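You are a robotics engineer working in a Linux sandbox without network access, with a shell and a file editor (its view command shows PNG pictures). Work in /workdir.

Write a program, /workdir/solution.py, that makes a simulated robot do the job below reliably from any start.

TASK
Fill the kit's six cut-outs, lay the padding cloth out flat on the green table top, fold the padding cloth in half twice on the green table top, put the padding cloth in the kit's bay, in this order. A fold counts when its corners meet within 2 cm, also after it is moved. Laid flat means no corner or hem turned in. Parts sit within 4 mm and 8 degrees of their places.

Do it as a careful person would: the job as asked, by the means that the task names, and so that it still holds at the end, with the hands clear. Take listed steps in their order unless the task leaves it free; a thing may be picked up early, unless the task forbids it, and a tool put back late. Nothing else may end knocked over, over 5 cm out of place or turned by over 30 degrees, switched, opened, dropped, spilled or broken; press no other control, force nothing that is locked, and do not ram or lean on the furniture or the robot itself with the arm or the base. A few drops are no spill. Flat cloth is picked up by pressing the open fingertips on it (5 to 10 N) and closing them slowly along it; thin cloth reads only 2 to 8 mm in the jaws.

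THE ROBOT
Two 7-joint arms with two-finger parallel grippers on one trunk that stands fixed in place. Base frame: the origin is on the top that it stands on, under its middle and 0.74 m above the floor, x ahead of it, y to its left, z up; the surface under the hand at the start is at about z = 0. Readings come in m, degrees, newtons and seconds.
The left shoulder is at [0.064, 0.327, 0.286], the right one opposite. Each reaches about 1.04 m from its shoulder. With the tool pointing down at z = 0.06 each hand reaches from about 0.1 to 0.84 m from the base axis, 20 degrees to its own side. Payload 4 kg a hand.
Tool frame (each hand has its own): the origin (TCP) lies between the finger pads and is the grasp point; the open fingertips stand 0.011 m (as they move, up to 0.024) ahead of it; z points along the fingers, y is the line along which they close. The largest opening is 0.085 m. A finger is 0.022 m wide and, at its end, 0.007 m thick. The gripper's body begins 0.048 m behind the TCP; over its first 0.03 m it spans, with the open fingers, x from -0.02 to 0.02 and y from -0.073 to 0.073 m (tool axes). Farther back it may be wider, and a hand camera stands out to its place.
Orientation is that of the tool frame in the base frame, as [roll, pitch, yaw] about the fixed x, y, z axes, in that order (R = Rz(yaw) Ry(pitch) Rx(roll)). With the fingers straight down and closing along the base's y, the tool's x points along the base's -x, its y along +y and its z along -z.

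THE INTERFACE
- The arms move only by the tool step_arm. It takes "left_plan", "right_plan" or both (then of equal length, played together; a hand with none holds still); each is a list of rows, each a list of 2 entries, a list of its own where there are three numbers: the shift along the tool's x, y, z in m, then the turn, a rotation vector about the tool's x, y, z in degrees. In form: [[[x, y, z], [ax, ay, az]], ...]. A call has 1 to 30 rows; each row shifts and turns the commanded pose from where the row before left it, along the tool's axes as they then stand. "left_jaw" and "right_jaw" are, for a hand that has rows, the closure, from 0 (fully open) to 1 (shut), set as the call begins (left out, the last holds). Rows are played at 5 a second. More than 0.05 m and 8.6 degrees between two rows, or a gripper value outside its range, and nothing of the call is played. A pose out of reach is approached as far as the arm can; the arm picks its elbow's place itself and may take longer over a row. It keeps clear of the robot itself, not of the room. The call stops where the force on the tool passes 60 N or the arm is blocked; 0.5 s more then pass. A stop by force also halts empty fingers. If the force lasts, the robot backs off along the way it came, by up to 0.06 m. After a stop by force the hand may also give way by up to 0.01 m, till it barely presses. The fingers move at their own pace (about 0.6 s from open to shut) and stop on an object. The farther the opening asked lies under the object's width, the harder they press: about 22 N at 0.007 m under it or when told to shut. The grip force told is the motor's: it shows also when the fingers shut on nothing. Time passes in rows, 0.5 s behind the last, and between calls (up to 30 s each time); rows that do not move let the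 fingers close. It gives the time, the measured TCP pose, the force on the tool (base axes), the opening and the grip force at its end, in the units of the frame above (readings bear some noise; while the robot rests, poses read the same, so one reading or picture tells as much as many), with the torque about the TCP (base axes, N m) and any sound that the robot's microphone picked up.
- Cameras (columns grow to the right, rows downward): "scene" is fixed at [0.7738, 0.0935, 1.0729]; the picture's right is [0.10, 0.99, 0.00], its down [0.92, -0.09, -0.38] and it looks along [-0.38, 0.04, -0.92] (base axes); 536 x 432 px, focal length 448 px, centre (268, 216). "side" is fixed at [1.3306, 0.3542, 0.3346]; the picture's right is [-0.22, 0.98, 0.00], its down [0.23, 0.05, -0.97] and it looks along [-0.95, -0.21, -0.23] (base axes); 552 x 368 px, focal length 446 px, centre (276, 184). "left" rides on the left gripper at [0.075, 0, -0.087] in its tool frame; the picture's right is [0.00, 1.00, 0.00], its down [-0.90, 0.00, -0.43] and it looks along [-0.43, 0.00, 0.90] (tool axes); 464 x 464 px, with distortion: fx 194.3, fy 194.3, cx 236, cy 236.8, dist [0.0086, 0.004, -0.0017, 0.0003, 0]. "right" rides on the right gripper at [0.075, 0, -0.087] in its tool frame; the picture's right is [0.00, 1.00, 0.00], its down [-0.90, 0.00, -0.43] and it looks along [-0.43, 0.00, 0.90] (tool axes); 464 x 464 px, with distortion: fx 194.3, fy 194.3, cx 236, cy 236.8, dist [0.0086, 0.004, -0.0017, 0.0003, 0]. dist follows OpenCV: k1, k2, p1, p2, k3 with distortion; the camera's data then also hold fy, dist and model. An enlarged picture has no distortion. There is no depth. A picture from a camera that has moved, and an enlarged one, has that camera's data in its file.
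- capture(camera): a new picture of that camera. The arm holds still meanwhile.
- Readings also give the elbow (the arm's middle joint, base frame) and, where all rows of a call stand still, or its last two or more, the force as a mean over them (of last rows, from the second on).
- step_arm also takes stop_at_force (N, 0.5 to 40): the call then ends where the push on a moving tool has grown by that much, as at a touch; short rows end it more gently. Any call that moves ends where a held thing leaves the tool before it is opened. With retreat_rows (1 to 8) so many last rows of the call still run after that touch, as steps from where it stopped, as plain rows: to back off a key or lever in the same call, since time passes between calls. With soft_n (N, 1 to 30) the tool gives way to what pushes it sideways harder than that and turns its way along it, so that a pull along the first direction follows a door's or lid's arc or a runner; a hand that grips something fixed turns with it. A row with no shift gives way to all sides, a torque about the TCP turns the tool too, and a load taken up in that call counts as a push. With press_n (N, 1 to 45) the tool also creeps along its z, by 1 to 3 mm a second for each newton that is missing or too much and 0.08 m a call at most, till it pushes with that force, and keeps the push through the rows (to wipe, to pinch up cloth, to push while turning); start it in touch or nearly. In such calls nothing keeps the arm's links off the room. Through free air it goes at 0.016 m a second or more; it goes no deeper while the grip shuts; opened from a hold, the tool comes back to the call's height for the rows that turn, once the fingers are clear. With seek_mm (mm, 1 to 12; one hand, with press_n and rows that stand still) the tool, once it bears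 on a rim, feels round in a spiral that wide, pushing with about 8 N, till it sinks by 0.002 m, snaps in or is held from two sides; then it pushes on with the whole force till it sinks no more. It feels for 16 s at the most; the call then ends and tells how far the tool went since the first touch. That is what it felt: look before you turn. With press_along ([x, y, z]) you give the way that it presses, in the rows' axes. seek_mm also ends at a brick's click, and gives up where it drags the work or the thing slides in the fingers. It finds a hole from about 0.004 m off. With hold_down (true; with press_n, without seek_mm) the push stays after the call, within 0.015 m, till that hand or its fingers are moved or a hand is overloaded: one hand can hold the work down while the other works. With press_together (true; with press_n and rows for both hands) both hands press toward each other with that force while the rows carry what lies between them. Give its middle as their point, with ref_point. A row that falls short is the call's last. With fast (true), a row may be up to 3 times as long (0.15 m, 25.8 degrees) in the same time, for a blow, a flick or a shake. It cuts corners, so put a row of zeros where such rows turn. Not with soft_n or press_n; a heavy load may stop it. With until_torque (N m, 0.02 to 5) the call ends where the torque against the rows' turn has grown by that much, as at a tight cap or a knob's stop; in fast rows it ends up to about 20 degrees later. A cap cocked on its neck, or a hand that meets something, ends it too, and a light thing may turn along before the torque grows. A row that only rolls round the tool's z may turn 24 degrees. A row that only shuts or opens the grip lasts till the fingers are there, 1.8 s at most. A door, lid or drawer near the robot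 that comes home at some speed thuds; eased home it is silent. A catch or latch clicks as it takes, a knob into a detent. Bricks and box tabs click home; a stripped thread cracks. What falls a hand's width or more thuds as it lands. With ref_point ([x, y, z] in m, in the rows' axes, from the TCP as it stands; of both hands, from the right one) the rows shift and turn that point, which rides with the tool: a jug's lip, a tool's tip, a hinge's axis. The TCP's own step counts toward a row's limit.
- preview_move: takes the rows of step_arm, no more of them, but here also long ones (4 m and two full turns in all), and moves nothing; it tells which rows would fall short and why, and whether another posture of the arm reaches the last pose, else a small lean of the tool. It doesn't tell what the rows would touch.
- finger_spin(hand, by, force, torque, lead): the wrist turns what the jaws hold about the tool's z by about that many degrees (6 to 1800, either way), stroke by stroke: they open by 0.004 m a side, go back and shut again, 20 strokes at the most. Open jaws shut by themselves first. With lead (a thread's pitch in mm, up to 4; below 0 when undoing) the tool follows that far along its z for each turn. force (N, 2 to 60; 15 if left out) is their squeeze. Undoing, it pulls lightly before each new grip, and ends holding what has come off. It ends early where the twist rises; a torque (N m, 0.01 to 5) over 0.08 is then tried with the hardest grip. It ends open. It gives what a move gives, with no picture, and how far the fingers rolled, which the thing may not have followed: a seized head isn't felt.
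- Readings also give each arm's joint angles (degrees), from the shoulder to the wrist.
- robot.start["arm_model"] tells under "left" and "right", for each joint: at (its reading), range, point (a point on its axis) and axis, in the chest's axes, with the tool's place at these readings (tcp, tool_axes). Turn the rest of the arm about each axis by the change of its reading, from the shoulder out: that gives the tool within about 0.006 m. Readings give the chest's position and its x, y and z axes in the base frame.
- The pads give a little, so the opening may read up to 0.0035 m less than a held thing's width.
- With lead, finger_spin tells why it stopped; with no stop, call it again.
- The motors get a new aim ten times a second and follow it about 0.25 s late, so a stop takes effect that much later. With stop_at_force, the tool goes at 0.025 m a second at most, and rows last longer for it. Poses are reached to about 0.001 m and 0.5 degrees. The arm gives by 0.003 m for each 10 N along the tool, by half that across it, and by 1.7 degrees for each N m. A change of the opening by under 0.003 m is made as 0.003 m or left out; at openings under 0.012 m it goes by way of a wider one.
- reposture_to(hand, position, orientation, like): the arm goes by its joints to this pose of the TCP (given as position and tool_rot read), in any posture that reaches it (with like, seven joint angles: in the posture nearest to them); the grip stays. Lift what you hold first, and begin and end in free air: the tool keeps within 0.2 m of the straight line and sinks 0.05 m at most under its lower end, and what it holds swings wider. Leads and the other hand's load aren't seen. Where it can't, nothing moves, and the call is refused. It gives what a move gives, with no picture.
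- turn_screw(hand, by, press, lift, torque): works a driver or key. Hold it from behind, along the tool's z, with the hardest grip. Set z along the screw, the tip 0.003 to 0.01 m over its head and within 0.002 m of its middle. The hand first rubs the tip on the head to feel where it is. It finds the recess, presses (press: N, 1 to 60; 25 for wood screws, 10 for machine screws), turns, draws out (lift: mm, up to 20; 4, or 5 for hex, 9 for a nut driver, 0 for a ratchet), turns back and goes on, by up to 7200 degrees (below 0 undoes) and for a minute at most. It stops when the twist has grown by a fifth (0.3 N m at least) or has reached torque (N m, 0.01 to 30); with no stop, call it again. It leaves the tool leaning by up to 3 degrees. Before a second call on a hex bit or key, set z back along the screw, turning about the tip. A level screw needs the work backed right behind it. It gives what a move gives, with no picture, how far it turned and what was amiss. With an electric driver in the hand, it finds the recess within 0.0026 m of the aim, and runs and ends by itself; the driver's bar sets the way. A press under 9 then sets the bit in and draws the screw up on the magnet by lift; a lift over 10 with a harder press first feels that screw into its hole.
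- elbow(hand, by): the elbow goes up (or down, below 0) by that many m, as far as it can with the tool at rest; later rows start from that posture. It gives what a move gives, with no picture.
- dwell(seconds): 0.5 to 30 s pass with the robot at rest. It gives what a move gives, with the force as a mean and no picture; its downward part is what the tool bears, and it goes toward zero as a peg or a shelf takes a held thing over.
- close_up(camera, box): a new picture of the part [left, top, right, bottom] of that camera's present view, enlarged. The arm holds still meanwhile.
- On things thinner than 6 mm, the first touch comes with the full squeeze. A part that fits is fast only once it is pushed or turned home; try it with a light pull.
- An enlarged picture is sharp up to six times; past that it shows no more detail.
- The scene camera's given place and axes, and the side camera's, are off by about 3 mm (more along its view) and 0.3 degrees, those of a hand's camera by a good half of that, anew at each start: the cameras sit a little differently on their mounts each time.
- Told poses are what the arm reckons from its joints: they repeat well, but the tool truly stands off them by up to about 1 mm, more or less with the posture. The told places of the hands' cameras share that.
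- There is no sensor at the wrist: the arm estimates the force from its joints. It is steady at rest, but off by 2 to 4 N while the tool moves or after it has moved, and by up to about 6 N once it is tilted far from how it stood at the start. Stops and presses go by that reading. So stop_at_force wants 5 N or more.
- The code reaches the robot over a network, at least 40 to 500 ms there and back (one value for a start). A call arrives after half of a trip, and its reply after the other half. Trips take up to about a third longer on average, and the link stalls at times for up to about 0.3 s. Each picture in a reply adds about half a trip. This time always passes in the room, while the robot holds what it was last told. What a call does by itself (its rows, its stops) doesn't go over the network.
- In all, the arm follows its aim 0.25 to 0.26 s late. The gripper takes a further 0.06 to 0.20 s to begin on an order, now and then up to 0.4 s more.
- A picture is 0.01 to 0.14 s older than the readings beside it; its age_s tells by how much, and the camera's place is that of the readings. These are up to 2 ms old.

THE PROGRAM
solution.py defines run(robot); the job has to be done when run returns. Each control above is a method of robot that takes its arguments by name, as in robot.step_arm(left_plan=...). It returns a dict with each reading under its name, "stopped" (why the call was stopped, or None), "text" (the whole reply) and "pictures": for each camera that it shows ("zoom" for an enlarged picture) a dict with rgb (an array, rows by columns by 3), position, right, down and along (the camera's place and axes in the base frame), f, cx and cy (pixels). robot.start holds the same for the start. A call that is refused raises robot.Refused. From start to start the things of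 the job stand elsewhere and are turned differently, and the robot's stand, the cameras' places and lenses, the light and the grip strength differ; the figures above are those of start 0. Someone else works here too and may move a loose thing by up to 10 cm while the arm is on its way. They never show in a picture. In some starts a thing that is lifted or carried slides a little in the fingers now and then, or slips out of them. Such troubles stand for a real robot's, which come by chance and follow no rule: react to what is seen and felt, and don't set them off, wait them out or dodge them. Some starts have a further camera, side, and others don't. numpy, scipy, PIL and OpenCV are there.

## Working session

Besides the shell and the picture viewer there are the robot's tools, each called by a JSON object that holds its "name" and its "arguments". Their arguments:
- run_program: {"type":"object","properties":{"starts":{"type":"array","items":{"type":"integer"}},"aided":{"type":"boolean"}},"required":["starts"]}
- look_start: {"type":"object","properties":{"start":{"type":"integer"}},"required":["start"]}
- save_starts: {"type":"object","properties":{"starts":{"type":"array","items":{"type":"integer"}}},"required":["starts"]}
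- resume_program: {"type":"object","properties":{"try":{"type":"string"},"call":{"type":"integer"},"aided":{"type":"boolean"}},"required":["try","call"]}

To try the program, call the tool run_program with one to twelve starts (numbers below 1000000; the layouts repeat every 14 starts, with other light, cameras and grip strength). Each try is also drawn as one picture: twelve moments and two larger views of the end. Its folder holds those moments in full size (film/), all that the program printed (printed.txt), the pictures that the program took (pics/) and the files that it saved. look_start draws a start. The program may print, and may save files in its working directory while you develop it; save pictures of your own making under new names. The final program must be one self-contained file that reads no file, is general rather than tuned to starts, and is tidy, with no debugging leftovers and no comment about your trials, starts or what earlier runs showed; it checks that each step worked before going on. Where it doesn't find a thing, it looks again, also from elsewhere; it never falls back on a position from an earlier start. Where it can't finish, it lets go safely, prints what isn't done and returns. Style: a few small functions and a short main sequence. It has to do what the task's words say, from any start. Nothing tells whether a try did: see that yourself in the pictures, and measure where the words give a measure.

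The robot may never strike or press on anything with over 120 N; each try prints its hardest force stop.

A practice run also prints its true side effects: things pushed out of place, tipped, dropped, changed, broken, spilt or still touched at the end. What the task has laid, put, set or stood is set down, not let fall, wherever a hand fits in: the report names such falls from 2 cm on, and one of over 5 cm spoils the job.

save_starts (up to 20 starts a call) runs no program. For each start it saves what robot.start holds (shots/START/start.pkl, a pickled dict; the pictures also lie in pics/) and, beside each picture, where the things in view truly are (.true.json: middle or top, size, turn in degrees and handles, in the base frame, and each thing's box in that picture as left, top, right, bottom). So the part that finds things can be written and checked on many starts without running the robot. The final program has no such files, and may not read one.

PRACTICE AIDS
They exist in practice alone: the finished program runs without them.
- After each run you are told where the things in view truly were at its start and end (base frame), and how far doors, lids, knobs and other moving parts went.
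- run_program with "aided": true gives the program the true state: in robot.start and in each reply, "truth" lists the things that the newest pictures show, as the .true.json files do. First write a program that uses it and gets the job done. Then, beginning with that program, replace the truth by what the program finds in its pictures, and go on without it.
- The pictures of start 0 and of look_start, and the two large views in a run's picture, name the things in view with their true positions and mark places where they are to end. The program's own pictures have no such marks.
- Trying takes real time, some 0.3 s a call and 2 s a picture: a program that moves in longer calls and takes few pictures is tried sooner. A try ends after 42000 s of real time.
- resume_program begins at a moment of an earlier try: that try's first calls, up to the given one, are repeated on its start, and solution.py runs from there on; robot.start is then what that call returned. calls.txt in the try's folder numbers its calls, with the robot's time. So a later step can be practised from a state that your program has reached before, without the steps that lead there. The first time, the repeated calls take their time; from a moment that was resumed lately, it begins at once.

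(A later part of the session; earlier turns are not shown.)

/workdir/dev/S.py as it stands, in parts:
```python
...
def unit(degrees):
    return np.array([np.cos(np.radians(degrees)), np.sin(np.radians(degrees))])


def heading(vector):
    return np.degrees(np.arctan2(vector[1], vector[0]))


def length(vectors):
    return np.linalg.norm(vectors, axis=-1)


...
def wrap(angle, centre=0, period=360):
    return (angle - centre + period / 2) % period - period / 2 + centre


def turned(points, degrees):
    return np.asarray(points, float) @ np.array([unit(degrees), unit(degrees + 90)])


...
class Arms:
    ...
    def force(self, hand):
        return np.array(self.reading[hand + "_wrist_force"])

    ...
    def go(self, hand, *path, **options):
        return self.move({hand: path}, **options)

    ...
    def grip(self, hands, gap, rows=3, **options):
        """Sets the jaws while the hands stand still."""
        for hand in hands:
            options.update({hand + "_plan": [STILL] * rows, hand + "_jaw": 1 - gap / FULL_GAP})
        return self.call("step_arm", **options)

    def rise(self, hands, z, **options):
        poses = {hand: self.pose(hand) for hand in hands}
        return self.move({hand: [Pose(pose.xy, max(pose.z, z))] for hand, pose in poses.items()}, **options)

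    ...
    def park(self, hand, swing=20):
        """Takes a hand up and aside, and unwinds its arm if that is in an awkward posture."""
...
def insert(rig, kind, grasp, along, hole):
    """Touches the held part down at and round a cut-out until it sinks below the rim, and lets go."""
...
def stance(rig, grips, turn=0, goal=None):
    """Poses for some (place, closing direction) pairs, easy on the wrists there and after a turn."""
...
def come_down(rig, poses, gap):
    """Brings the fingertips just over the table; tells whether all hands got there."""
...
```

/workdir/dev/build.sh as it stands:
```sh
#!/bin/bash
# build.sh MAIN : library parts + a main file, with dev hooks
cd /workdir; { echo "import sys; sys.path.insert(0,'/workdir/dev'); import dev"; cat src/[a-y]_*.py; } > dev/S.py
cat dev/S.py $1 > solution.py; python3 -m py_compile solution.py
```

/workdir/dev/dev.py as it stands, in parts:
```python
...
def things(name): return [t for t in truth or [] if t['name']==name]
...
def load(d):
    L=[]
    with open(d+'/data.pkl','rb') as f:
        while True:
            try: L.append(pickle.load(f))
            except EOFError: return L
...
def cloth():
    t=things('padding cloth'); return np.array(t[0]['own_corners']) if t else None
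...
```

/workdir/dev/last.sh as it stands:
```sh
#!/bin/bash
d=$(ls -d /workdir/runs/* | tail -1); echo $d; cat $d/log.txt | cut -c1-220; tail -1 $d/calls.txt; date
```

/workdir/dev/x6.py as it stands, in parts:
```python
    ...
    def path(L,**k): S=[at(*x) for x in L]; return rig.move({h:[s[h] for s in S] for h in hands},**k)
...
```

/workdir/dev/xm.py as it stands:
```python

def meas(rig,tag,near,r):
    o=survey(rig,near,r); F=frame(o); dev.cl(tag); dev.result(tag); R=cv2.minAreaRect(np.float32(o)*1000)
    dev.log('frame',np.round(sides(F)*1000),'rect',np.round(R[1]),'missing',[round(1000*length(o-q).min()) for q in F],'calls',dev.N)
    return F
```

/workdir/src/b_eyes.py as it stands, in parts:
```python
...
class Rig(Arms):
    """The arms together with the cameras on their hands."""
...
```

{"name": "resume_program", "arguments": {"try": "063_start12", "call": 460, "aided": true}}

```text
start 12: the program ran to its end; ended at 1084 s after 98 calls; force stops 0; side effects: none; picture: runs/068_start12/film.png
truly, at the start (base frame, m): lashing coil middle [0.582, 0.028, 0.013], turned 34.0 degrees; small cam buckle middle [0.339, 0.238, 0.01], turned -117.0 degrees; edge guard middle [0.484, 0.169, 0.018], turned 58.0 degrees; lashing coil middle [0.416, 0.09, 0.013], turned 34.0 degrees; small cam buckle middle [0.384, -0.038, 0.01], turned 72.0 degrees; edge guard middle [0.272, 0.083, 0.018], turned -133.0 degrees; padding cloth middle [0.203, -0.084, 0.022], its own corners [[0.136, -0.167, 0.007], [0.233, -0.132, 0.001], [0.299, -0.092, 0.001], [0.157, -0.015, 0.001]], 21% lying open; green table top top [0.276, 0.163, 0.0], turned 45.0 degrees; kit's bay top [0.54, 0.365, 0.004], turned 45.0 degrees; leaflet middle [0.383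, 0.561, 0.133], turned 41.0 degrees; kit tray middle [0.594, 0.311, 0.012], turned 45.0 degrees
truly, at the end (base frame, m): lashing coil middle [0.647, 0.165, 0.029], turned 19.0 degrees; small cam buckle middle [0.698, 0.216, 0.026], turned 45.0 degrees; edge guard middle [0.746, 0.264, 0.034], turned 45.0 degrees; lashing coil middle [0.598, 0.214, 0.029], turned 19.0 degrees; small cam buckle middle [0.649, 0.265, 0.026], turned 45.0 degrees; edge guard middle [0.697, 0.311, 0.034], turned 45.0 degrees; padding cloth middle [0.542, 0.353, 0.01], its own corners [[0.436, 0.373, 0.008], [0.438, 0.367, 0.005], [0.45, 0.297, 0.026], [0.446, 0.31, 0.014]], 29% lying open; green table top top [0.276, 0.163, 0.0], turned 45.0 degrees; kit's bay top [0.54, 0.365, 0.004], turned 45.0 degrees; leaflet middle [0.383, 0.561, 0.133], turned 41.0 degrees; kit tray middle [0.594, 0.311, 0.012], turned 45.0 degrees
```

```bash
cd /workdir && dev/last.sh | grep -v pressed; python3 dev/vw.py 5 300 cloth,peek '068_*'
```

```text
/workdir/runs/068_start12
  890 [[0.3461 0.079 ] 45 [[ 0.4843 -0.1228] 135] [[0.594 0.311] 45]] [ 0.2556 -0.4293]
  901   # flat (464 -352 3) (151 -351 8) (153 -39 13) (465 -42 10) open 0.98 top 0.013 sides [313 312 311 310] diag [441 440]
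  901 RESULT flat max 441
  901 frame [314. 316. 317. 314.] rect [320. 319.] missing [3 1 3 1] calls [12]
  901 fold at [0.3575 0.0761] 45.21 -0.2085 [n [ 154.  151. -161. -157.] e [ 157. -156. -153.  158.]]
  931   pinched [[left 0.0029 3.5 0.0257 [0.4562 0.1729] 225.3] [right 0.0024 22.5 0.0261 [ 0.2617 -0.02  ] 224.8]]
  931   # pinched (465 -339 2) (151 -334 8) (154 -58 12) (467 -63 10) open 0.89 top 0.017 sides [314 277 313 276] diag [419 417]
  937   gaps [0.0029 0.0024]
  937   # hang (412 -473 32) (99 -455 33) (103 -430 37) (410 -454 30) open 0.1 top 0.189 sides [314 26 308 19] diag [312 311]
  949   # laid (363 -346 10) (144 -122 11) (142 -115 1) (361 -345 5) open 0.49 top 0.024 sides [313 12 317 5] diag [319 311]
  952   # released (363 -345 9) (144 -123 11) (142 -115 1) (361 -345 5) open 0.51 top 0.013 sides [312 13 317 5] diag [319 310]
  972   # fold1 (363 -345 9) (144 -123 11) (142 -115 1) (361 -345 5) open 0.51 top 0.013 sides [312 13 317 5] diag [319 310]
  972 RESULT fold1 [5 13]
  972 frame [158. 313. 161. 321.] rect [163. 321.] missing [3 0 1 4] calls [43]
  972 fold at [0.3465 0.0872] 89.64 -44.64 [n [ 155. -157. -164.  153.] e [-73. -73. -69. -75.]]
 1003   pinched [[left 0.0035 22.4 0.0265 [0.3462 0.1525] 269.7] [right 0.0048 6.7 0.0274 [0.3473 0.0223] 269.6]]
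 1003   # pinched (347 -336 9) (159 -136 11) (156 -122 1) (347 -336 5) open 0.47 top 0.02 sides [274 18 286 4] diag [287 274]
 1010   gaps [0.0035 0.0024]
 1010   # hang (184 -477 32) (186 -445 35) (247 -471 -10) (233 -472 0) open 0.09 top 0.189 sides [32 81 17 59] diag [76 65]
 1018   # laid (181 -368 1) (182 -358 1) (243 -405 9) (229 -399 5) open 0.27 top 0.028 sides [10 77 15 57] diag [72 62]
 1021   # released (181 -366 3) (182 -356 1) (243 -403 9) (230 -397 5) open 0.29 top 0.027 sides [10 77 15 58] diag [73 62]
 1040   # fold2 (181 -366 3) (182 -356 1) (243 -403 9) (230 -397 5) open 0.29 top 0.027 sides [10 77 15 58] diag [73 62]
 1040 RESULT fold2 max 77
 1040 frame [182. 172. 157. 176.] rect [179. 197.] missing [19 15 1 12] calls [74]
 1061   pinched [[left 0.002 22.7 0.0259 [0.3348 0.0264] 227.3]]
 1061   # pinched (179 -353 3) (180 -346 1) (239 -395 9) (226 -387 4) open 0.27 top 0.028 sides [7 77 15 59] diag [73 62]
 1071   # in (571 -45 8) (568 -50 5) (528 -109 28) (533 -96 16) open 0.28 top 0.031 sides [7 75 18 64] diag [80 59]
 1074   # released (572 -45 8) (569 -50 5) (528 -108 26) (535 -96 14) open 0.29 top 0.031 sides [7 74 18 64] diag [79 58]
 1083   # bay (572 -45 8) (569 -50 5) (528 -108 26) (535 -96 14) open 0.29 top 0.031 sides [7 74 18 64] diag [79 58]
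 1083 RESULT bay max 79
 1083 frame [154. 183. 189. 172.] rect [207. 183.] missing [1 11 29 12] calls [98]
558 1083.5 s close_up
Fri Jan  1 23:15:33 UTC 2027
```

View /workdir/dev/m1.png

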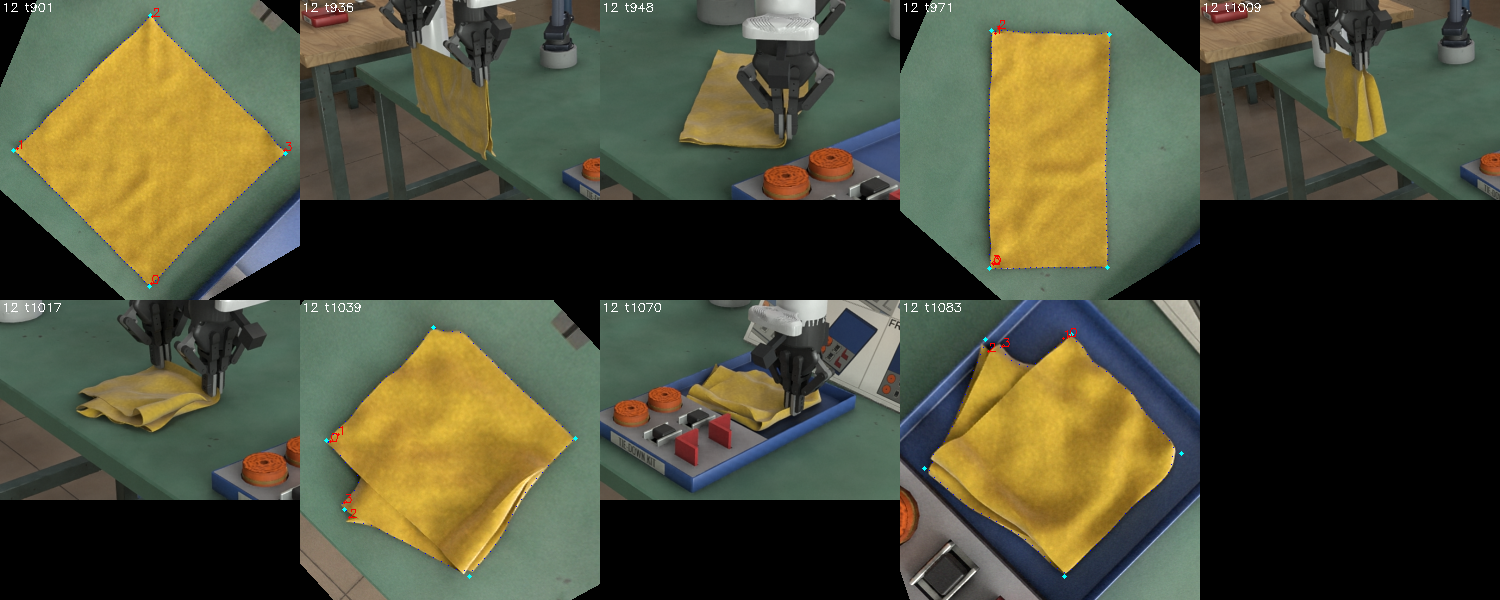

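```bash
cd /workdir && cat dev/xm.py > dev/x17.py; cat >> dev/x17.py <<'EOF'
def run(robot):
    rig=Rig(robot); dev.RESUMED[0]=True; dev.YAW[0]=45
    rig.park('right'); rig.park('left')
    V=[(0.048,8,0.014),(0.06,8,0.014),(0.07,8,0.014),(0.048,8,0.024),(0.06,10,0.024),(0.06,5,0.014)]
    for k in range(18):
        w,f,inset=V[(k+k//6)%6]
        if k%6==0: F=meas(rig,'fold1',dev.uv(0.3,-0.125),0.22)
        C=dev.cloth(); a,b=C[1,:2],C[0,:2]; n=unit(heading(b-a)+90)
        xy=a+(b-a)*(0.5,0.25,0.75,0.4167,0.5833,0.333)[k%6]+inset*n
        pose=stance(rig,{'left':(xy,heading(b-a))})
        come_down(rig,pose,w); d0=dev.cloth()
        rig.grip(['left'],w,rows=5,press_n=f); Fz=[]
        for gap in np.linspace(w,0.005,8)[1:]:
            rig.grip(['left'],gap,rows=2,press_n=f); Fz.append((round(rig.gap('left')*1000),round(rig.force('left')[2])))
        p=rig.pose('left'); rig.go('left',p._replace(z=p.z+0.0022)); rig.grip(['left'],0,rows=4); g0=rig.gap('left')
        d1=dev.cloth(); top=dev.things('padding cloth')[0]['top_z']
        rig.go('left',p._replace(z=0.07),step=0.012,settle=3); g1=rig.gap('left'); d2=dev.cloth()
        L=lambda d,i,j:round(1000*length(d[i,:2]-d[j,:2]))
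        dev.log('T',k,w,f,inset,'gaps',g0,g1,'gathered top',L(d0,0,1)-L(d1,0,1),'low',L(d0,2,3)-L(d1,2,3),'lifted',L(d0,0,1)-L(d2,0,1),L(d0,2,3)-L(d2,2,3),'ridge',top,'len',L(d0,0,1),L(d0,2,3),Fz if k<6 else '')
        rig.go('left',p,step=0.012); rig.grip(['left'],0.004,rows=3,press_n=6)
        for gap in (0.02,0.04,0.06,0.07): rig.grip(['left'],gap,rows=2,press_n=6)
        rig.rise(['left'],0.08)
EOF
dev/build.sh dev/x17.py
```

```text
(no output)
```

{"name": "resume_program", "arguments": {"try": "064_start12", "call": 495, "aided": true}}

```text
start 12: the program ran to its end; ended at 1584 s after 414 calls; force stops 0; side effects: none; picture: runs/069_start12/film.png
truly, at the start (base frame, m): lashing coil middle [0.582, 0.028, 0.013], turned 34.0 degrees; small cam buckle middle [0.339, 0.238, 0.01], turned -117.0 degrees; edge guard middle [0.484, 0.169, 0.018], turned 58.0 degrees; lashing coil middle [0.416, 0.09, 0.013], turned 34.0 degrees; small cam buckle middle [0.384, -0.038, 0.01], turned 72.0 degrees; edge guard middle [0.272, 0.083, 0.018], turned -133.0 degrees; padding cloth middle [0.203, -0.084, 0.022], its own corners [[0.136, -0.167, 0.007], [0.233, -0.132, 0.001], [0.299, -0.092, 0.001], [0.157, -0.015, 0.001]], 21% lying open; green table top top [0.276, 0.163, 0.0], turned 45.0 degrees; kit's bay top [0.54, 0.365, 0.004], turned 45.0 degrees; leaflet middle [0.383, 0.561, 0.133], turned 41.0 degrees; kit tray middle [0.594, 0.311, 0.012], turned 45.0 degrees
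truly, at the end (base frame, m): lashing coil middle [0.647, 0.165, 0.029], turned 19.0 degrees; small cam buckle middle [0.698, 0.216, 0.026], turned 45.0 degrees; edge guard middle [0.746, 0.264, 0.034], turned 45.0 degrees; lashing coil middle [0.598, 0.214, 0.029], turned 19.0 degrees; small cam buckle middle [0.649, 0.265, 0.026], turned 45.0 degrees; edge guard middle [0.697, 0.311, 0.034], turned 45.0 degrees; padding cloth middle [0.342, 0.014, 0.007], its own corners [[0.494, -0.019, 0.007], [0.296, -0.109, 0.009], [0.252, -0.112, 0.001], [0.406, 0.023, 0.004]], 46% lying open; green table top top [0.276, 0.163, 0.0], turned 45.0 degrees; kit's bay top [0.54, 0.365, 0.004], turned 45.0 degrees; kit tray middle [0.594, 0.311, 0.012], turned 45.0 degrees
```

```bash
cd /workdir && dev/last.sh | grep -v pressed; python3 dev/vw.py 3 400 cloth,peek '069_*'
```

```text
/workdir/runs/069_start12
  956   # fold1 (462 -205 11) (149 -203 13) (146 -200 1) (462 -205 5) open 0.53 top 0.013 sides [313 13 316 6] diag [316 313]
  956 RESULT fold1 [6 13]
  956 frame [319. 160. 318. 162.] rect [322. 163.] missing [3 2 1 0] calls [6]
  979 T 0 0.048 8 0.014 gaps 0.0035 0.0035 gathered top 43 low 43 lifted 69 68 ridge 0.018 len 313 316 [[40 8] [36 9] [29 10] [23 9] [16 7] [11 8] [5 10]]
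 1010 T 1 0.06 8 0.014 gaps 0.0035 0.0035 gathered top 54 low 43 lifted 54 70 ridge 0.02 len 281 282 [[50 10] [43 9] [34 8] [28 8] [19 8] [13 8] [6 7]]
 1046 T 2 0.07 8 0.014 gaps 0.0048 0.0048 gathered top 22 low 20 lifted 37 51 ridge 0.031 len 256 257 [[62 8] [53 8] [43 9] [34 7] [23 7] [14 8] [6 9]]
 1082 T 3 0.048 8 0.024 gaps 0.0059 0.0044 gathered top 40 low 13 lifted 53 30 ridge 0.034 len 249 174 [[40 9] [35 8] [29 8] [22 9] [16 9] [11 8] [9 9]]
 1118 T 4 0.06 10 0.024 gaps 0.0064 0.0059 gathered top 68 low 37 lifted 96 46 ridge 0.039 len 250 197 [[53 10] [44 11] [36 11] [27 10] [20 10] [12 10] [6 10]]
 1153 T 5 0.06 5 0.014 gaps 0.0048 0.0048 gathered top 33 low 19 lifted 53 34 ridge 0.029 len 244 211 [[52 6] [43 4] [34 5] [27 6] [18 7] [12 6] [5 6]]
 1176   # fold1 (390 -276 1) (153 -232 17) (136 -233 1) (348 -223 1) open 0.45 top 0.029 sides [242 23 212 67] diag [257 196]
 1176 RESULT fold1 [23 67]
 1176 frame [268. 131. 325. 167.] rect [313. 158.] missing [2 3 25 12] calls [143]
 1200 T 6 0.06 8 0.014 gaps 0.0024 0.0024 gathered top 47 low 35 lifted 75 44 ridge 0.039 len 241 212 
 1234 T 7 0.07 8 0.014 gaps 0.0059 0.0059 gathered top 28 low 31 lifted 32 60 ridge 0.031 len 233 203 
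 1265 T 8 0.048 8 0.024 gaps 0.0079 0.0077 gathered top 23 low 4 lifted 42 15 ridge 0.028 len 232 195 
 1297 T 9 0.06 10 0.024 gaps 0.0053 0.0053 gathered top 44 low 8 lifted 61 22 ridge 0.036 len 220 171 
 1330 T 10 0.06 5 0.014 gaps 0.0024 0.0024 gathered top 48 low 14 lifted 67 18 ridge 0.036 len 236 202 
 1361 T 11 0.048 8 0.014 gaps 0.0015 0.0015 gathered top 17 low 8 lifted 29 9 ridge 0.028 len 232 206 
 1383   # fold1 (366 -315 1) (136 -242 7) (111 -230 2) (330 -247 1) open 0.46 top 0.028 sides [242 28 219 77] diag [269 194]
 1383 RESULT fold1 [28 77]
 1383 frame [163. 326. 156. 270.] rect [319. 171.] missing [1 21 16 3] calls [282]
 1407 T 12 0.07 8 0.014 gaps 0.0029 0.0029 gathered top 77 low 30 lifted 101 43 ridge 0.044 len 244 219 
 1445 T 13 0.048 8 0.024 gaps 0.0055 0.0053 gathered top 17 low 12 lifted 31 27 ridge 0.026 len 228 216 
 1481 T 14 0.06 10 0.024 gaps 0.0064 0.0048 gathered top 33 low -4 lifted 53 -1 ridge 0.033 len 242 217 
 1512 T 15 0.06 5 0.014 gaps 0.002 0.002 gathered top 44 low 22 lifted 75 34 ridge 0.04 len 235 205 
 1543 T 16 0.048 8 0.014 gaps 0.0015 0.0015 gathered top 11 low 2 lifted 16 2 ridge 0.036 len 225 197 
 1574 T 17 0.06 8 0.014 gaps 0.0015 0.0015 gathered top 37 low 16 lifted 64 17 ridge 0.031 len 238 203 
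909 1584.3 s step_arm
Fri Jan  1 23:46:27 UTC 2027
```

```bash
cd /workdir && python3 - <<'EOF'
import sys; sys.path.insert(0,'dev')
from S import *
import glob
for d in ['runs/068_start12']+['runs/063_start%d'%s for s in (1,2,3,4,9,13)]:
    im=cv2.imread(d+'/room.png')[::-1]; taken=im[...,2]>128
    yaw=90 if d[-2:] in('t3','13') else 45; way=wrap(yaw,10,90); w=0.355*unit(way/3.5)
    st=np.arange(-100,101)*0.004; xy=w+np.dstack(np.meshgrid(st,st))
    out,along=np.moveaxis(turned(xy,90-yaw),-1,0); a0=turned(w,90-yaw)
    print(d,[round(1000*out[~taken&(abs(along-a0[1]-l)<0.004)].max()) for l in np.linspace(-0.15,0.1,7)],[round(1000*out[taken&(out>a0[0])&(abs(along-a0[1]-l)<0.004)].min()) for l in np.linspace(-0.15,0.1,7)])
import json
t=json.load(open(glob.glob('shots/12/pics/*scene*.true.json')[0])); t=t if isinstance(t,list) else t.get('things',t)
print([x for x in t if 'table' in x['name']])
EOF
```

```text
runs/068_start12 [429, 429, 429, 429, 429, 429, 429] [432, 432, 432, 432, 432, 432, 432]
runs/063_start1 [426, 426, 426, 426, 426, 426, 426] [429, 429, 429, 429, 429, 429, 429]
runs/063_start2 [426, 426, 426, 426, 426, 426, 426] [429, 429, 429, 429, 429, 429, 429]
runs/063_start3 [527, 527, 527, 527, 527, 527, 527] [531, 531, 531, 531, 531, 531, 531]
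runs/063_start4 [426, 426, 426, 426, 426, 426, 426] [429, 429, 429, 429, 429, 429, 429]
runs/063_start9 [429, 429, 429, 429, 429, 429, 429] [432, 432, 432, 432, 432, 432, 432]
runs/063_start13 [627, 627, 627, 627, 627, 627, 627] [631, 631, 631, 631, 631, 631, 631]
[{'name': 'green table top', 'top': [0.276, 0.163, 0.0], 'size': [1.26, 0.66], 'yaw': 45.0}]
```

```bash
cd /workdir; wc -l src/*.py; cat src/a_core.py src/b_eyes.py
```

```text
  218 src/a_core.py
  166 src/b_eyes.py
  159 src/c_kit.py
  179 src/d_fill.py
  138 src/e_shape.py
  129 src/f_hands.py
  186 src/g_spread.py
   55 src/h_fold.py
 1230 total
"""Fill the kit's cut-outs, spread the padding cloth, fold it twice and put it in the bay."""
import contextlib
import itertools
from collections import namedtuple

import cv2
import numpy as np
from scipy.optimize import least_squares
from scipy.spatial.transform import Rotation

SIDE = {"left": 1, "right": -1}
FULL_GAP = 0.085
OTHER = {"left": "right", "right": "left"}
STILL = [[0, 0, 0], [0, 0, 0]]

# A hand's pose: TCP place, yaw (the camera is on the side yaw + 180, the jaws close along
# yaw + 90) and tilt (the way the wrist leans, in degrees; None leans only as reach needs).
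Pose = namedtuple("Pose", "xy z yaw tilt", defaults=(None, None))


class Failed(Exception):
    """A step of the job could not be done."""


# ---------------------------------------------------------------- geometry

def unit(degrees):
    return np.array([np.cos(np.radians(degrees)), np.sin(np.radians(degrees))])


def heading(vector):
    return np.degrees(np.arctan2(vector[1], vector[0]))


def length(vectors):
    return np.linalg.norm(vectors, axis=-1)


def cross(a, b):
    return a[..., 0] * b[..., 1] - a[..., 1] * b[..., 0]


def wrap(angle, centre=0, period=360):
    return (angle - centre + period / 2) % period - period / 2 + centre


def turned(points, degrees):
    return np.asarray(points, float) @ np.array([unit(degrees), unit(degrees + 90)])


def raised(points, z):
    points = np.asarray(points, float)
    return np.concatenate([points, np.full(points.shape[:-1] + (1,), z)], -1)


def tool_rotation(yaw, tilt=(0, 0)):
    upright = Rotation.from_euler("xyz", [180, 0, 180 + yaw], degrees=True)
    return Rotation.from_rotvec([-tilt[1], tilt[0], 0], degrees=True) * upright


def shoulder(hand):
    return np.array([0.064, 0.327 * SIDE[hand]])


def reach(hand, xy):
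    return length(xy - shoulder(hand))


def easy_yaw(hand, xy):
    """The yaw at which the wrist joint is in the middle of its range."""
    return heading(xy - shoulder(hand)) + 180


def fitting_yaw(hand, xy, yaw, period=360):
    return wrap(yaw, easy_yaw(hand, xy), period)


def strain(hand, xy, yaw):
    """A cost that grows as a yaw nears the end of the wrist's range."""
    turn = abs(yaw - easy_yaw(hand, xy))
    return turn / 100 + max(turn - 125, 0) / 5 + max(turn - 155, 0) * 3


def needed_tilt(hand, xy, z, way=None):
    """The smallest lean of the tool, along a way or else to the shoulder, that lets the arm get there."""
    upper, fore, tool = 0.421, 0.315, 0.31
    way = unit(easy_yaw(hand, xy) if way is None else way)
    for lean in sorted(range(-50, 51), key=abs):
        wrist = xy + tool * np.sin(np.radians(lean)) * way
        out, up = reach(hand, wrist), z + tool * np.cos(np.radians(lean)) - 0.286
        span = np.hypot(out, up)
        if 0.262 < span < 0.715:
            opening = np.arccos((upper ** 2 + span ** 2 - fore ** 2) / (2 * upper * span))
            lift = np.degrees(np.arctan2(out, up) - opening)
            bend = np.degrees(np.arccos((span ** 2 - upper ** 2 - fore ** 2) / (2 * upper * fore)))
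            if lift > 8 and 180 - lift - bend - lean * way @ unit(easy_yaw(hand, wrist)) < 110:
                return lean * way
    return np.zeros(2)


def leans(hands, poses):
    """The tilts for hands that move together: as reach needs, and away from each other when close."""
    apart = np.subtract(poses[0].xy, poses[-1].xy)
    way = heading(apart) + 90 if 0 < length(apart) < 0.3 else None
    splay = 5 * unit(heading(apart)) * (0 < length(apart) < 0.16)
    return [needed_tilt(hand, pose.xy, pose.z, way) + side * splay for hand, pose, side in zip(hands, poses, (1, -1))]


def tip_ahead(gap):
    """How far the fingertips stand ahead of the TCP at an opening."""
    return np.interp(gap, [0, 0.02, 0.043, 0.055, 0.07, 0.085],
                     [0.0235, 0.0233, 0.022, 0.02, 0.0165, 0.0105])


# ---------------------------------------------------------------- arms

class Arms:
    """Moves the hands through poses and keeps the latest readings."""

    def __init__(self, robot):
        self.robot = robot
        self.reading = robot.start

    def call(self, control, **arguments):
        reply = getattr(self.robot, control)(**arguments)
        if "left_position" in reply:
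            self.reading = reply
        dev.called(self, control, reply)  #dev
        return reply

    def gap(self, hand):
        return self.reading[hand + "_finger_gap"]

    def force(self, hand):
        return np.array(self.reading[hand + "_wrist_force"])

    def pose(self, hand):
        """The measured pose, its yaw counted as the wrist joint is wound."""
        x, y, z = self.reading[hand + "_position"]
        rotation = Rotation.from_euler("xyz", self.reading[hand + "_tool_rot"], degrees=True)
        spin = (rotation * tool_rotation(0).inv()).as_quat()
        wound = easy_yaw(hand, (x, y)) - SIDE[hand] * self.reading[hand + "_joint angles"][6]
        yaw = wrap(np.degrees(2 * np.arctan2(spin[2], spin[3])), wound)
        lean = (rotation * tool_rotation(yaw).inv()).as_rotvec(degrees=True)
        return Pose(np.array([x, y]), z, yaw, np.array([lean[1], -lean[0]]))

    def rows(self, paths, step, turn):
        """Rows that take the hands through their lists of poses together."""
        now = {hand: np.hstack(self.pose(hand)) for hand in paths}
        plans = {hand + "_plan": [] for hand in paths}
        for poses in zip(*paths.values()):
            goals = {hand: np.hstack([xy, z, now[hand][3] if yaw is None else yaw, lean if tilt is None else tilt])
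                     for hand, (xy, z, yaw, tilt), lean in zip(paths, poses, leans(paths, poses))}
            changes = np.array([goals[hand] - now[hand] for hand in paths])
            count = 1 + int(max(length(changes[:, :3]).max() / step, length(changes[:, 3:]).max() / turn))
            for hand, change in zip(paths, changes):
                rotations = [tool_rotation(state[3], state[4:])
                             for state in np.linspace(now[hand], goals[hand], count + 1)]
                plans[hand + "_plan"] += [[a.inv().apply(change[:3] / count).tolist(),
                                           (a.inv() * b).as_rotvec(degrees=True).tolist()]
                                          for a, b in zip(rotations, rotations[1:])]
            now = goals
        return plans

    def move(self, paths, step=0.045, turn=8, settle=0, gap=None, **options):
        """Takes each hand through its list of poses; tells whether all arrived."""
        plans = {name: plan + [STILL] * settle for name, plan in self.rows(paths, step, turn).items()}
        if gap is not None:
            options.update({hand + "_jaw": 1 - gap / FULL_GAP for hand in paths})
        for first in range(0, max(map(len, plans.values())), 30):
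            part = {name: plan[first:first + 30] for name, plan in plans.items()}
            if self.call("step_arm", **part, **options)["stopped"]:
                return False
        dev.short(self, paths)  #dev
        return all(length(np.hstack(self.pose(hand))[:3] - np.hstack(path[-1][:2])) < 0.014
                   for hand, path in paths.items())

    def go(self, hand, *path, **options):
        return self.move({hand: path}, **options)

    def can(self, paths):
        """Whether the hands would get through their poses."""
        reply = self.call("preview_move", **self.rows(paths, 0.3, 60))
        dev.log("preview", reply["text"][:150])  #dev
        return not any("fall short" in key for key in reply)

    def grip(self, hands, gap, rows=3, **options):
        """Sets the jaws while the hands stand still."""
        for hand in hands:
            options.update({hand + "_plan": [STILL] * rows, hand + "_jaw": 1 - gap / FULL_GAP})
        return self.call("step_arm", **options)

    def rise(self, hands, z, **options):
        poses = {hand: self.pose(hand) for hand in hands}
        return self.move({hand: [Pose(pose.xy, max(pose.z, z))] for hand, pose in poses.items()}, **options)

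    def travel(self, hand, goal, *rest, **options):
        """Goes to a pose on an arc round the shoulder, which a straight line may pass too near."""
        here = self.pose(hand)
        ends = [(easy_yaw(hand, xy), reach(hand, xy), z, here.yaw if yaw is None else yaw)
                for xy, z, yaw, _ in (here, goal)]
        arc = np.linspace(*ends, 2 + int(abs(ends[1][0] - ends[0][0]) / 25))[1:-1]
        path = [Pose(shoulder(hand) - max(out, 0.29) * unit(angle), z, yaw) for angle, out, z, yaw in arc]
        return self.go(hand, *path, goal, *rest, **options)

    def park(self, hand, swing=20):
        """Takes a hand up and aside, and unwinds its arm if that is in an awkward posture."""
        spot, pose = shoulder(hand) + 0.52 * unit(SIDE[hand] * swing), self.pose(hand)
        outside = shoulder(hand) - max(reach(hand, pose.xy), 0.34) * unit(easy_yaw(hand, pose.xy))
        if length(pose.xy - spot) > 0.01:
            self.go(hand, Pose(pose.xy, max(pose.z, 0.13)), Pose(outside, max(pose.z, 0.3)))
            self.travel(hand, Pose(spot, 0.36, 180))
        joints = self.reading[hand + "_joint angles"]
        if joints[1] < 3 or abs(joints[2]) > 50 or length(self.pose(hand).xy - spot) > 0.02:
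            dev.log("reposture", hand, joints)  #dev
            with contextlib.suppress(self.robot.Refused):
                self.call("reposture_to", hand=hand, position=[*spot.tolist(), 0.36],
                          orientation=[180, 0, 0], like=[-swing, 30, 0, 90, 0, 70, swing])


# ---------------------------------------------------------------- pictures

CAMERA = (0.075, 0, -0.087)


class Picture:
    """A camera picture with its place in the room; colours are relative to the table's green."""

    def __init__(self, data, green=1.0):
        self.rgb = (np.asarray(data["rgb"], np.float32) + 2) / np.float32(green)
        self.position = np.array(data["position"])
        self.axes = np.array([data["right"], data["down"], data["along"]]).T
        self.focal = np.array([data["f"], data.get("fy") or data["f"]])
        self.centre = np.array([data["cx"], data["cy"]])
        self.dist = data.get("dist")

    def pixels(self, points):
        seen = (np.asarray(points, float) - self.position) @ self.axes
        flat = seen[..., :2] / np.maximum(seen[..., 2:], 1e-3)
        if self.dist is not None:
            k1, k2, p1, p2, k3 = self.dist
            x, y = np.clip(flat[..., 0], -3, 3), np.clip(flat[..., 1], -3, 3)
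            r = x * x + y * y
            scale = 1 + r * (k1 + r * (k2 + r * k3))
            flat = np.stack([x * scale + 2 * p1 * x * y + p2 * (r + 2 * x * x),
                             y * scale + 2 * p2 * x * y + p1 * (r + 2 * y * y)], -1)
        return self.centre + self.focal * flat

    def colours(self, points, blur=0.8):
        """The log colours at a grid of points; NaN where the picture does not show them."""
        uv = np.clip(self.pixels(points), -9, 9999).astype(np.float32)
        image = np.log(cv2.GaussianBlur(self.rgb, (0, 0), blur))
        return cv2.remap(image, uv[..., 0], uv[..., 1], cv2.INTER_LINEAR, borderValue=[np.nan] * 3)


class Plan:
    """A picture redrawn as seen from above, on a level plane; rows run along y, columns along x."""

    def __init__(self, picture, centre, half, cell, z=0.0):
        self.cell, self.z = cell, z
        steps = np.arange(-round(half / cell), round(half / cell) + 1) * cell
        self.xy = np.asarray(centre) + np.dstack(np.meshgrid(steps, steps))
        red, green, blue = np.moveaxis(picture.colours(raised(self.xy, z)), -1, 0)
        self.seen = np.isfinite(green)
        self.light, self.red, self.blue = green, red - green, blue - green

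    def mask(self, colour):
        red, blue = self.red, self.blue
        return {"green": (abs(red) < 0.16) & (abs(blue) < 0.2),
                "orange": (red > 0.78) & (blue < -0.3),
                "red": (red > 0.7) & (blue > -0.3),
                "yellow": (red > 0.25) & (red < 0.78) & (blue < -0.22),
                "grey": (red > 0.1) & (red < 0.5) & (abs(blue - 0.15) < 0.2) & (self.light > -0.5),
                "blue": (blue > 0.35) & (red < 0.25)}[colour]

    def disc(self, radius):
        size = 2 * round(radius / self.cell) + 1
        return cv2.getStructuringElement(cv2.MORPH_ELLIPSE, (size, size))

    def grown(self, mask, by):
        return cv2.dilate(mask.astype(np.uint8), self.disc(by)) > 0

    def blobs(self, mask, bridge):
        """The mask's connected patches, largest first, with gaps up to bridge closed."""
        closed = cv2.morphologyEx(mask.astype(np.uint8), cv2.MORPH_CLOSE, self.disc(bridge / 2))
        _, labels, stats, _ = cv2.connectedComponentsWithStats(closed)
        return [labels == 1 + i for i in np.argsort(-stats[1:, 4])[:40]]

    def matches(self, feature, shapes, yaws, margin=0.002):
        """Yields the score, place and yaw of each match of some (polygon, value) pairs, best first."""
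        radius = max(length(shape).max() for shape, _ in shapes)
        size = int(np.ceil((radius + margin) / self.cell))
        feature = np.nan_to_num(feature.astype(np.float32))
        feature += np.float32(0.01) * (np.indices(feature.shape).sum(0) % 2)
        best, best_yaw = -1, 0
        for yaw in yaws:
            drawing = np.zeros((2 * size + 1,) * 2, np.float32)
            for shape, value in shapes:
                corners = np.round((turned(shape, yaw) / self.cell + size) * 16).astype(np.int32)
                cv2.fillPoly(drawing, [corners], value, shift=4)
            scores = cv2.matchTemplate(feature, cv2.GaussianBlur(drawing, (0, 0), 1), cv2.TM_CCOEFF_NORMED)
            best, best_yaw = np.maximum(best, scores), np.where(scores > best, yaw, best_yaw)
        places = self.xy[size:-size, size:-size]
        while True:
            cell = np.unravel_index(best.argmax(), best.shape)
            yield best[cell], places[cell], best_yaw[cell]
            best[length(places - places[cell]) < 1.5 * radius] = -1

    def within(self, polygon):
        corners = np.round((polygon - self.xy[0, 0]) / self.cell).astype(np.int32)
        return cv2.fillPoly(np.zeros(self.seen.shape, np.uint8), [corners], 1) > 0


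class Rig(Arms):
    """The arms together with the cameras on their hands."""

    def __init__(self, robot):
        super().__init__(robot)
        self.green = {}
        self.bias = {hand: np.zeros(2) for hand in SIDE}

    def picture(self, hand, point=None, radius=None):
        """A hand camera's whole view, or an enlargement of what lies round a point."""
        pose = self.pose(hand)
        rotation = tool_rotation(pose.yaw, pose.tilt)
        if point is None:
            data = self.call("capture", camera=hand)["pictures"][hand]
        else:
            x, y, z = (rotation.inv().apply(point + raised(circle(radius), 0) - raised(pose.xy, pose.z)) - CAMERA).T
            rim = (236, 236.8) + 194.3 * (np.array([y, -0.903 * x - 0.43 * z]) / np.maximum(0.903 * z - 0.43 * x, 0.03)).T
            frame = np.r_[np.clip(rim.min(0), 0, 424), np.clip(rim.max(0), 40, 464)]
            data = self.call("close_up", camera=hand, box=frame.tolist())["pictures"]["zoom"]
        picture = Picture(data, self.green.get(hand, 1.0))
        picture.position -= raised(turned(self.bias[hand], pose.yaw), 0)
        return picture

    def look(self, hand, point, yaw, radius, above=0.072, aside=0.0, step=0.045):
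        """Brings a hand's camera over a point and takes an enlarged picture of it."""
        there = Pose(point[:2] + (0.055 - aside) * unit(yaw), point[2] + above, yaw)
        if length(np.hstack(self.pose(hand))[:4] - np.hstack(there[:3])) > 0.002:
            self.travel(hand, there, step=step, settle=1)
        self.balance(hand)
        return self.picture(hand, point, radius)

    def balance(self, hand):
        """Learns how a camera sees the table's green; tells whether that is known."""
        if hand not in self.green:
            rgb = cv2.GaussianBlur(self.picture(hand).rgb, (0, 0), 1.5).reshape(-1, 3)
            green = (rgb[:, 0] < 0.9 * rgb[:, 1]) & (rgb[:, 2] < rgb[:, 1]) & (rgb[:, 1] > 25)
            if green.mean() > 0.03:
                self.green[hand] = np.median(rgb[green], 0)
        return hand in self.green


def edge_samples(polygon, spacing=0.002):
    """Points along a counter-clockwise polygon's sides, and the outward normals there."""
    points, normals = [], []
    for start, end in zip(polygon, np.roll(polygon, -1, 0)):
        count = max(round(length(end - start) / spacing) - 1, 1)
        points += list(np.linspace(start, end, count + 2)[1:-1])
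        normals += [unit(heading(end - start) - 90)] * count
    return np.array(points), np.array(normals)


def fit_edges(picture, edges, xy, yaw, top, foot, faint):
    """Shifts and turns an upright shape onto its outline; also tells the share of it that fits."""
    for span in (0.004, 0.0022, 0.0022):
        arms, normals = turned(edges[0], yaw), turned(edges[1], yaw)
        facing = np.sum((picture.position[:2] - xy - arms) * normals, 1) > 0
        offsets = np.arange(span, -span, -0.0001)
        grid = np.concatenate([(xy + arms)[:, None] + offsets[:, None] * normals[:, None],
                               np.where(facing, foot, top)[:, None, None] + 0 * offsets[:, None]], 2)
        colours = np.nan_to_num(picture.colours(grid, blur=1.3))
        change = length(colours[:, 6:] - colours[:, :-6])
        peaks = (change[:, 1:-1] >= change[:, :-2]) & (change[:, 1:-1] > change[:, 2:])
        peaks &= change[:, 1:-1] > np.maximum(faint * change.max(1, keepdims=True), 0.09)
        found, out = peaks.any(1), offsets[4 + peaks.argmax(1)]
        moves = np.c_[normals, cross(arms, normals) / 0.03, np.ones(len(out))]
        model = np.vstack([moves[found], np.diag([0.01, 0.01, 0.3, 1])])
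        wanted = np.r_[out[found], 0, 0, 0, 0] * 1000
        shift = least_squares(lambda p: model @ p - wanted, np.zeros(4),
                              loss="cauchy", f_scale=span * 120).x / 1000
        xy, yaw = xy + shift[:2], yaw + np.degrees(shift[2] / 0.03)
    return xy, yaw, np.mean(found & (abs(moves @ shift - out) < 0.0007))
```

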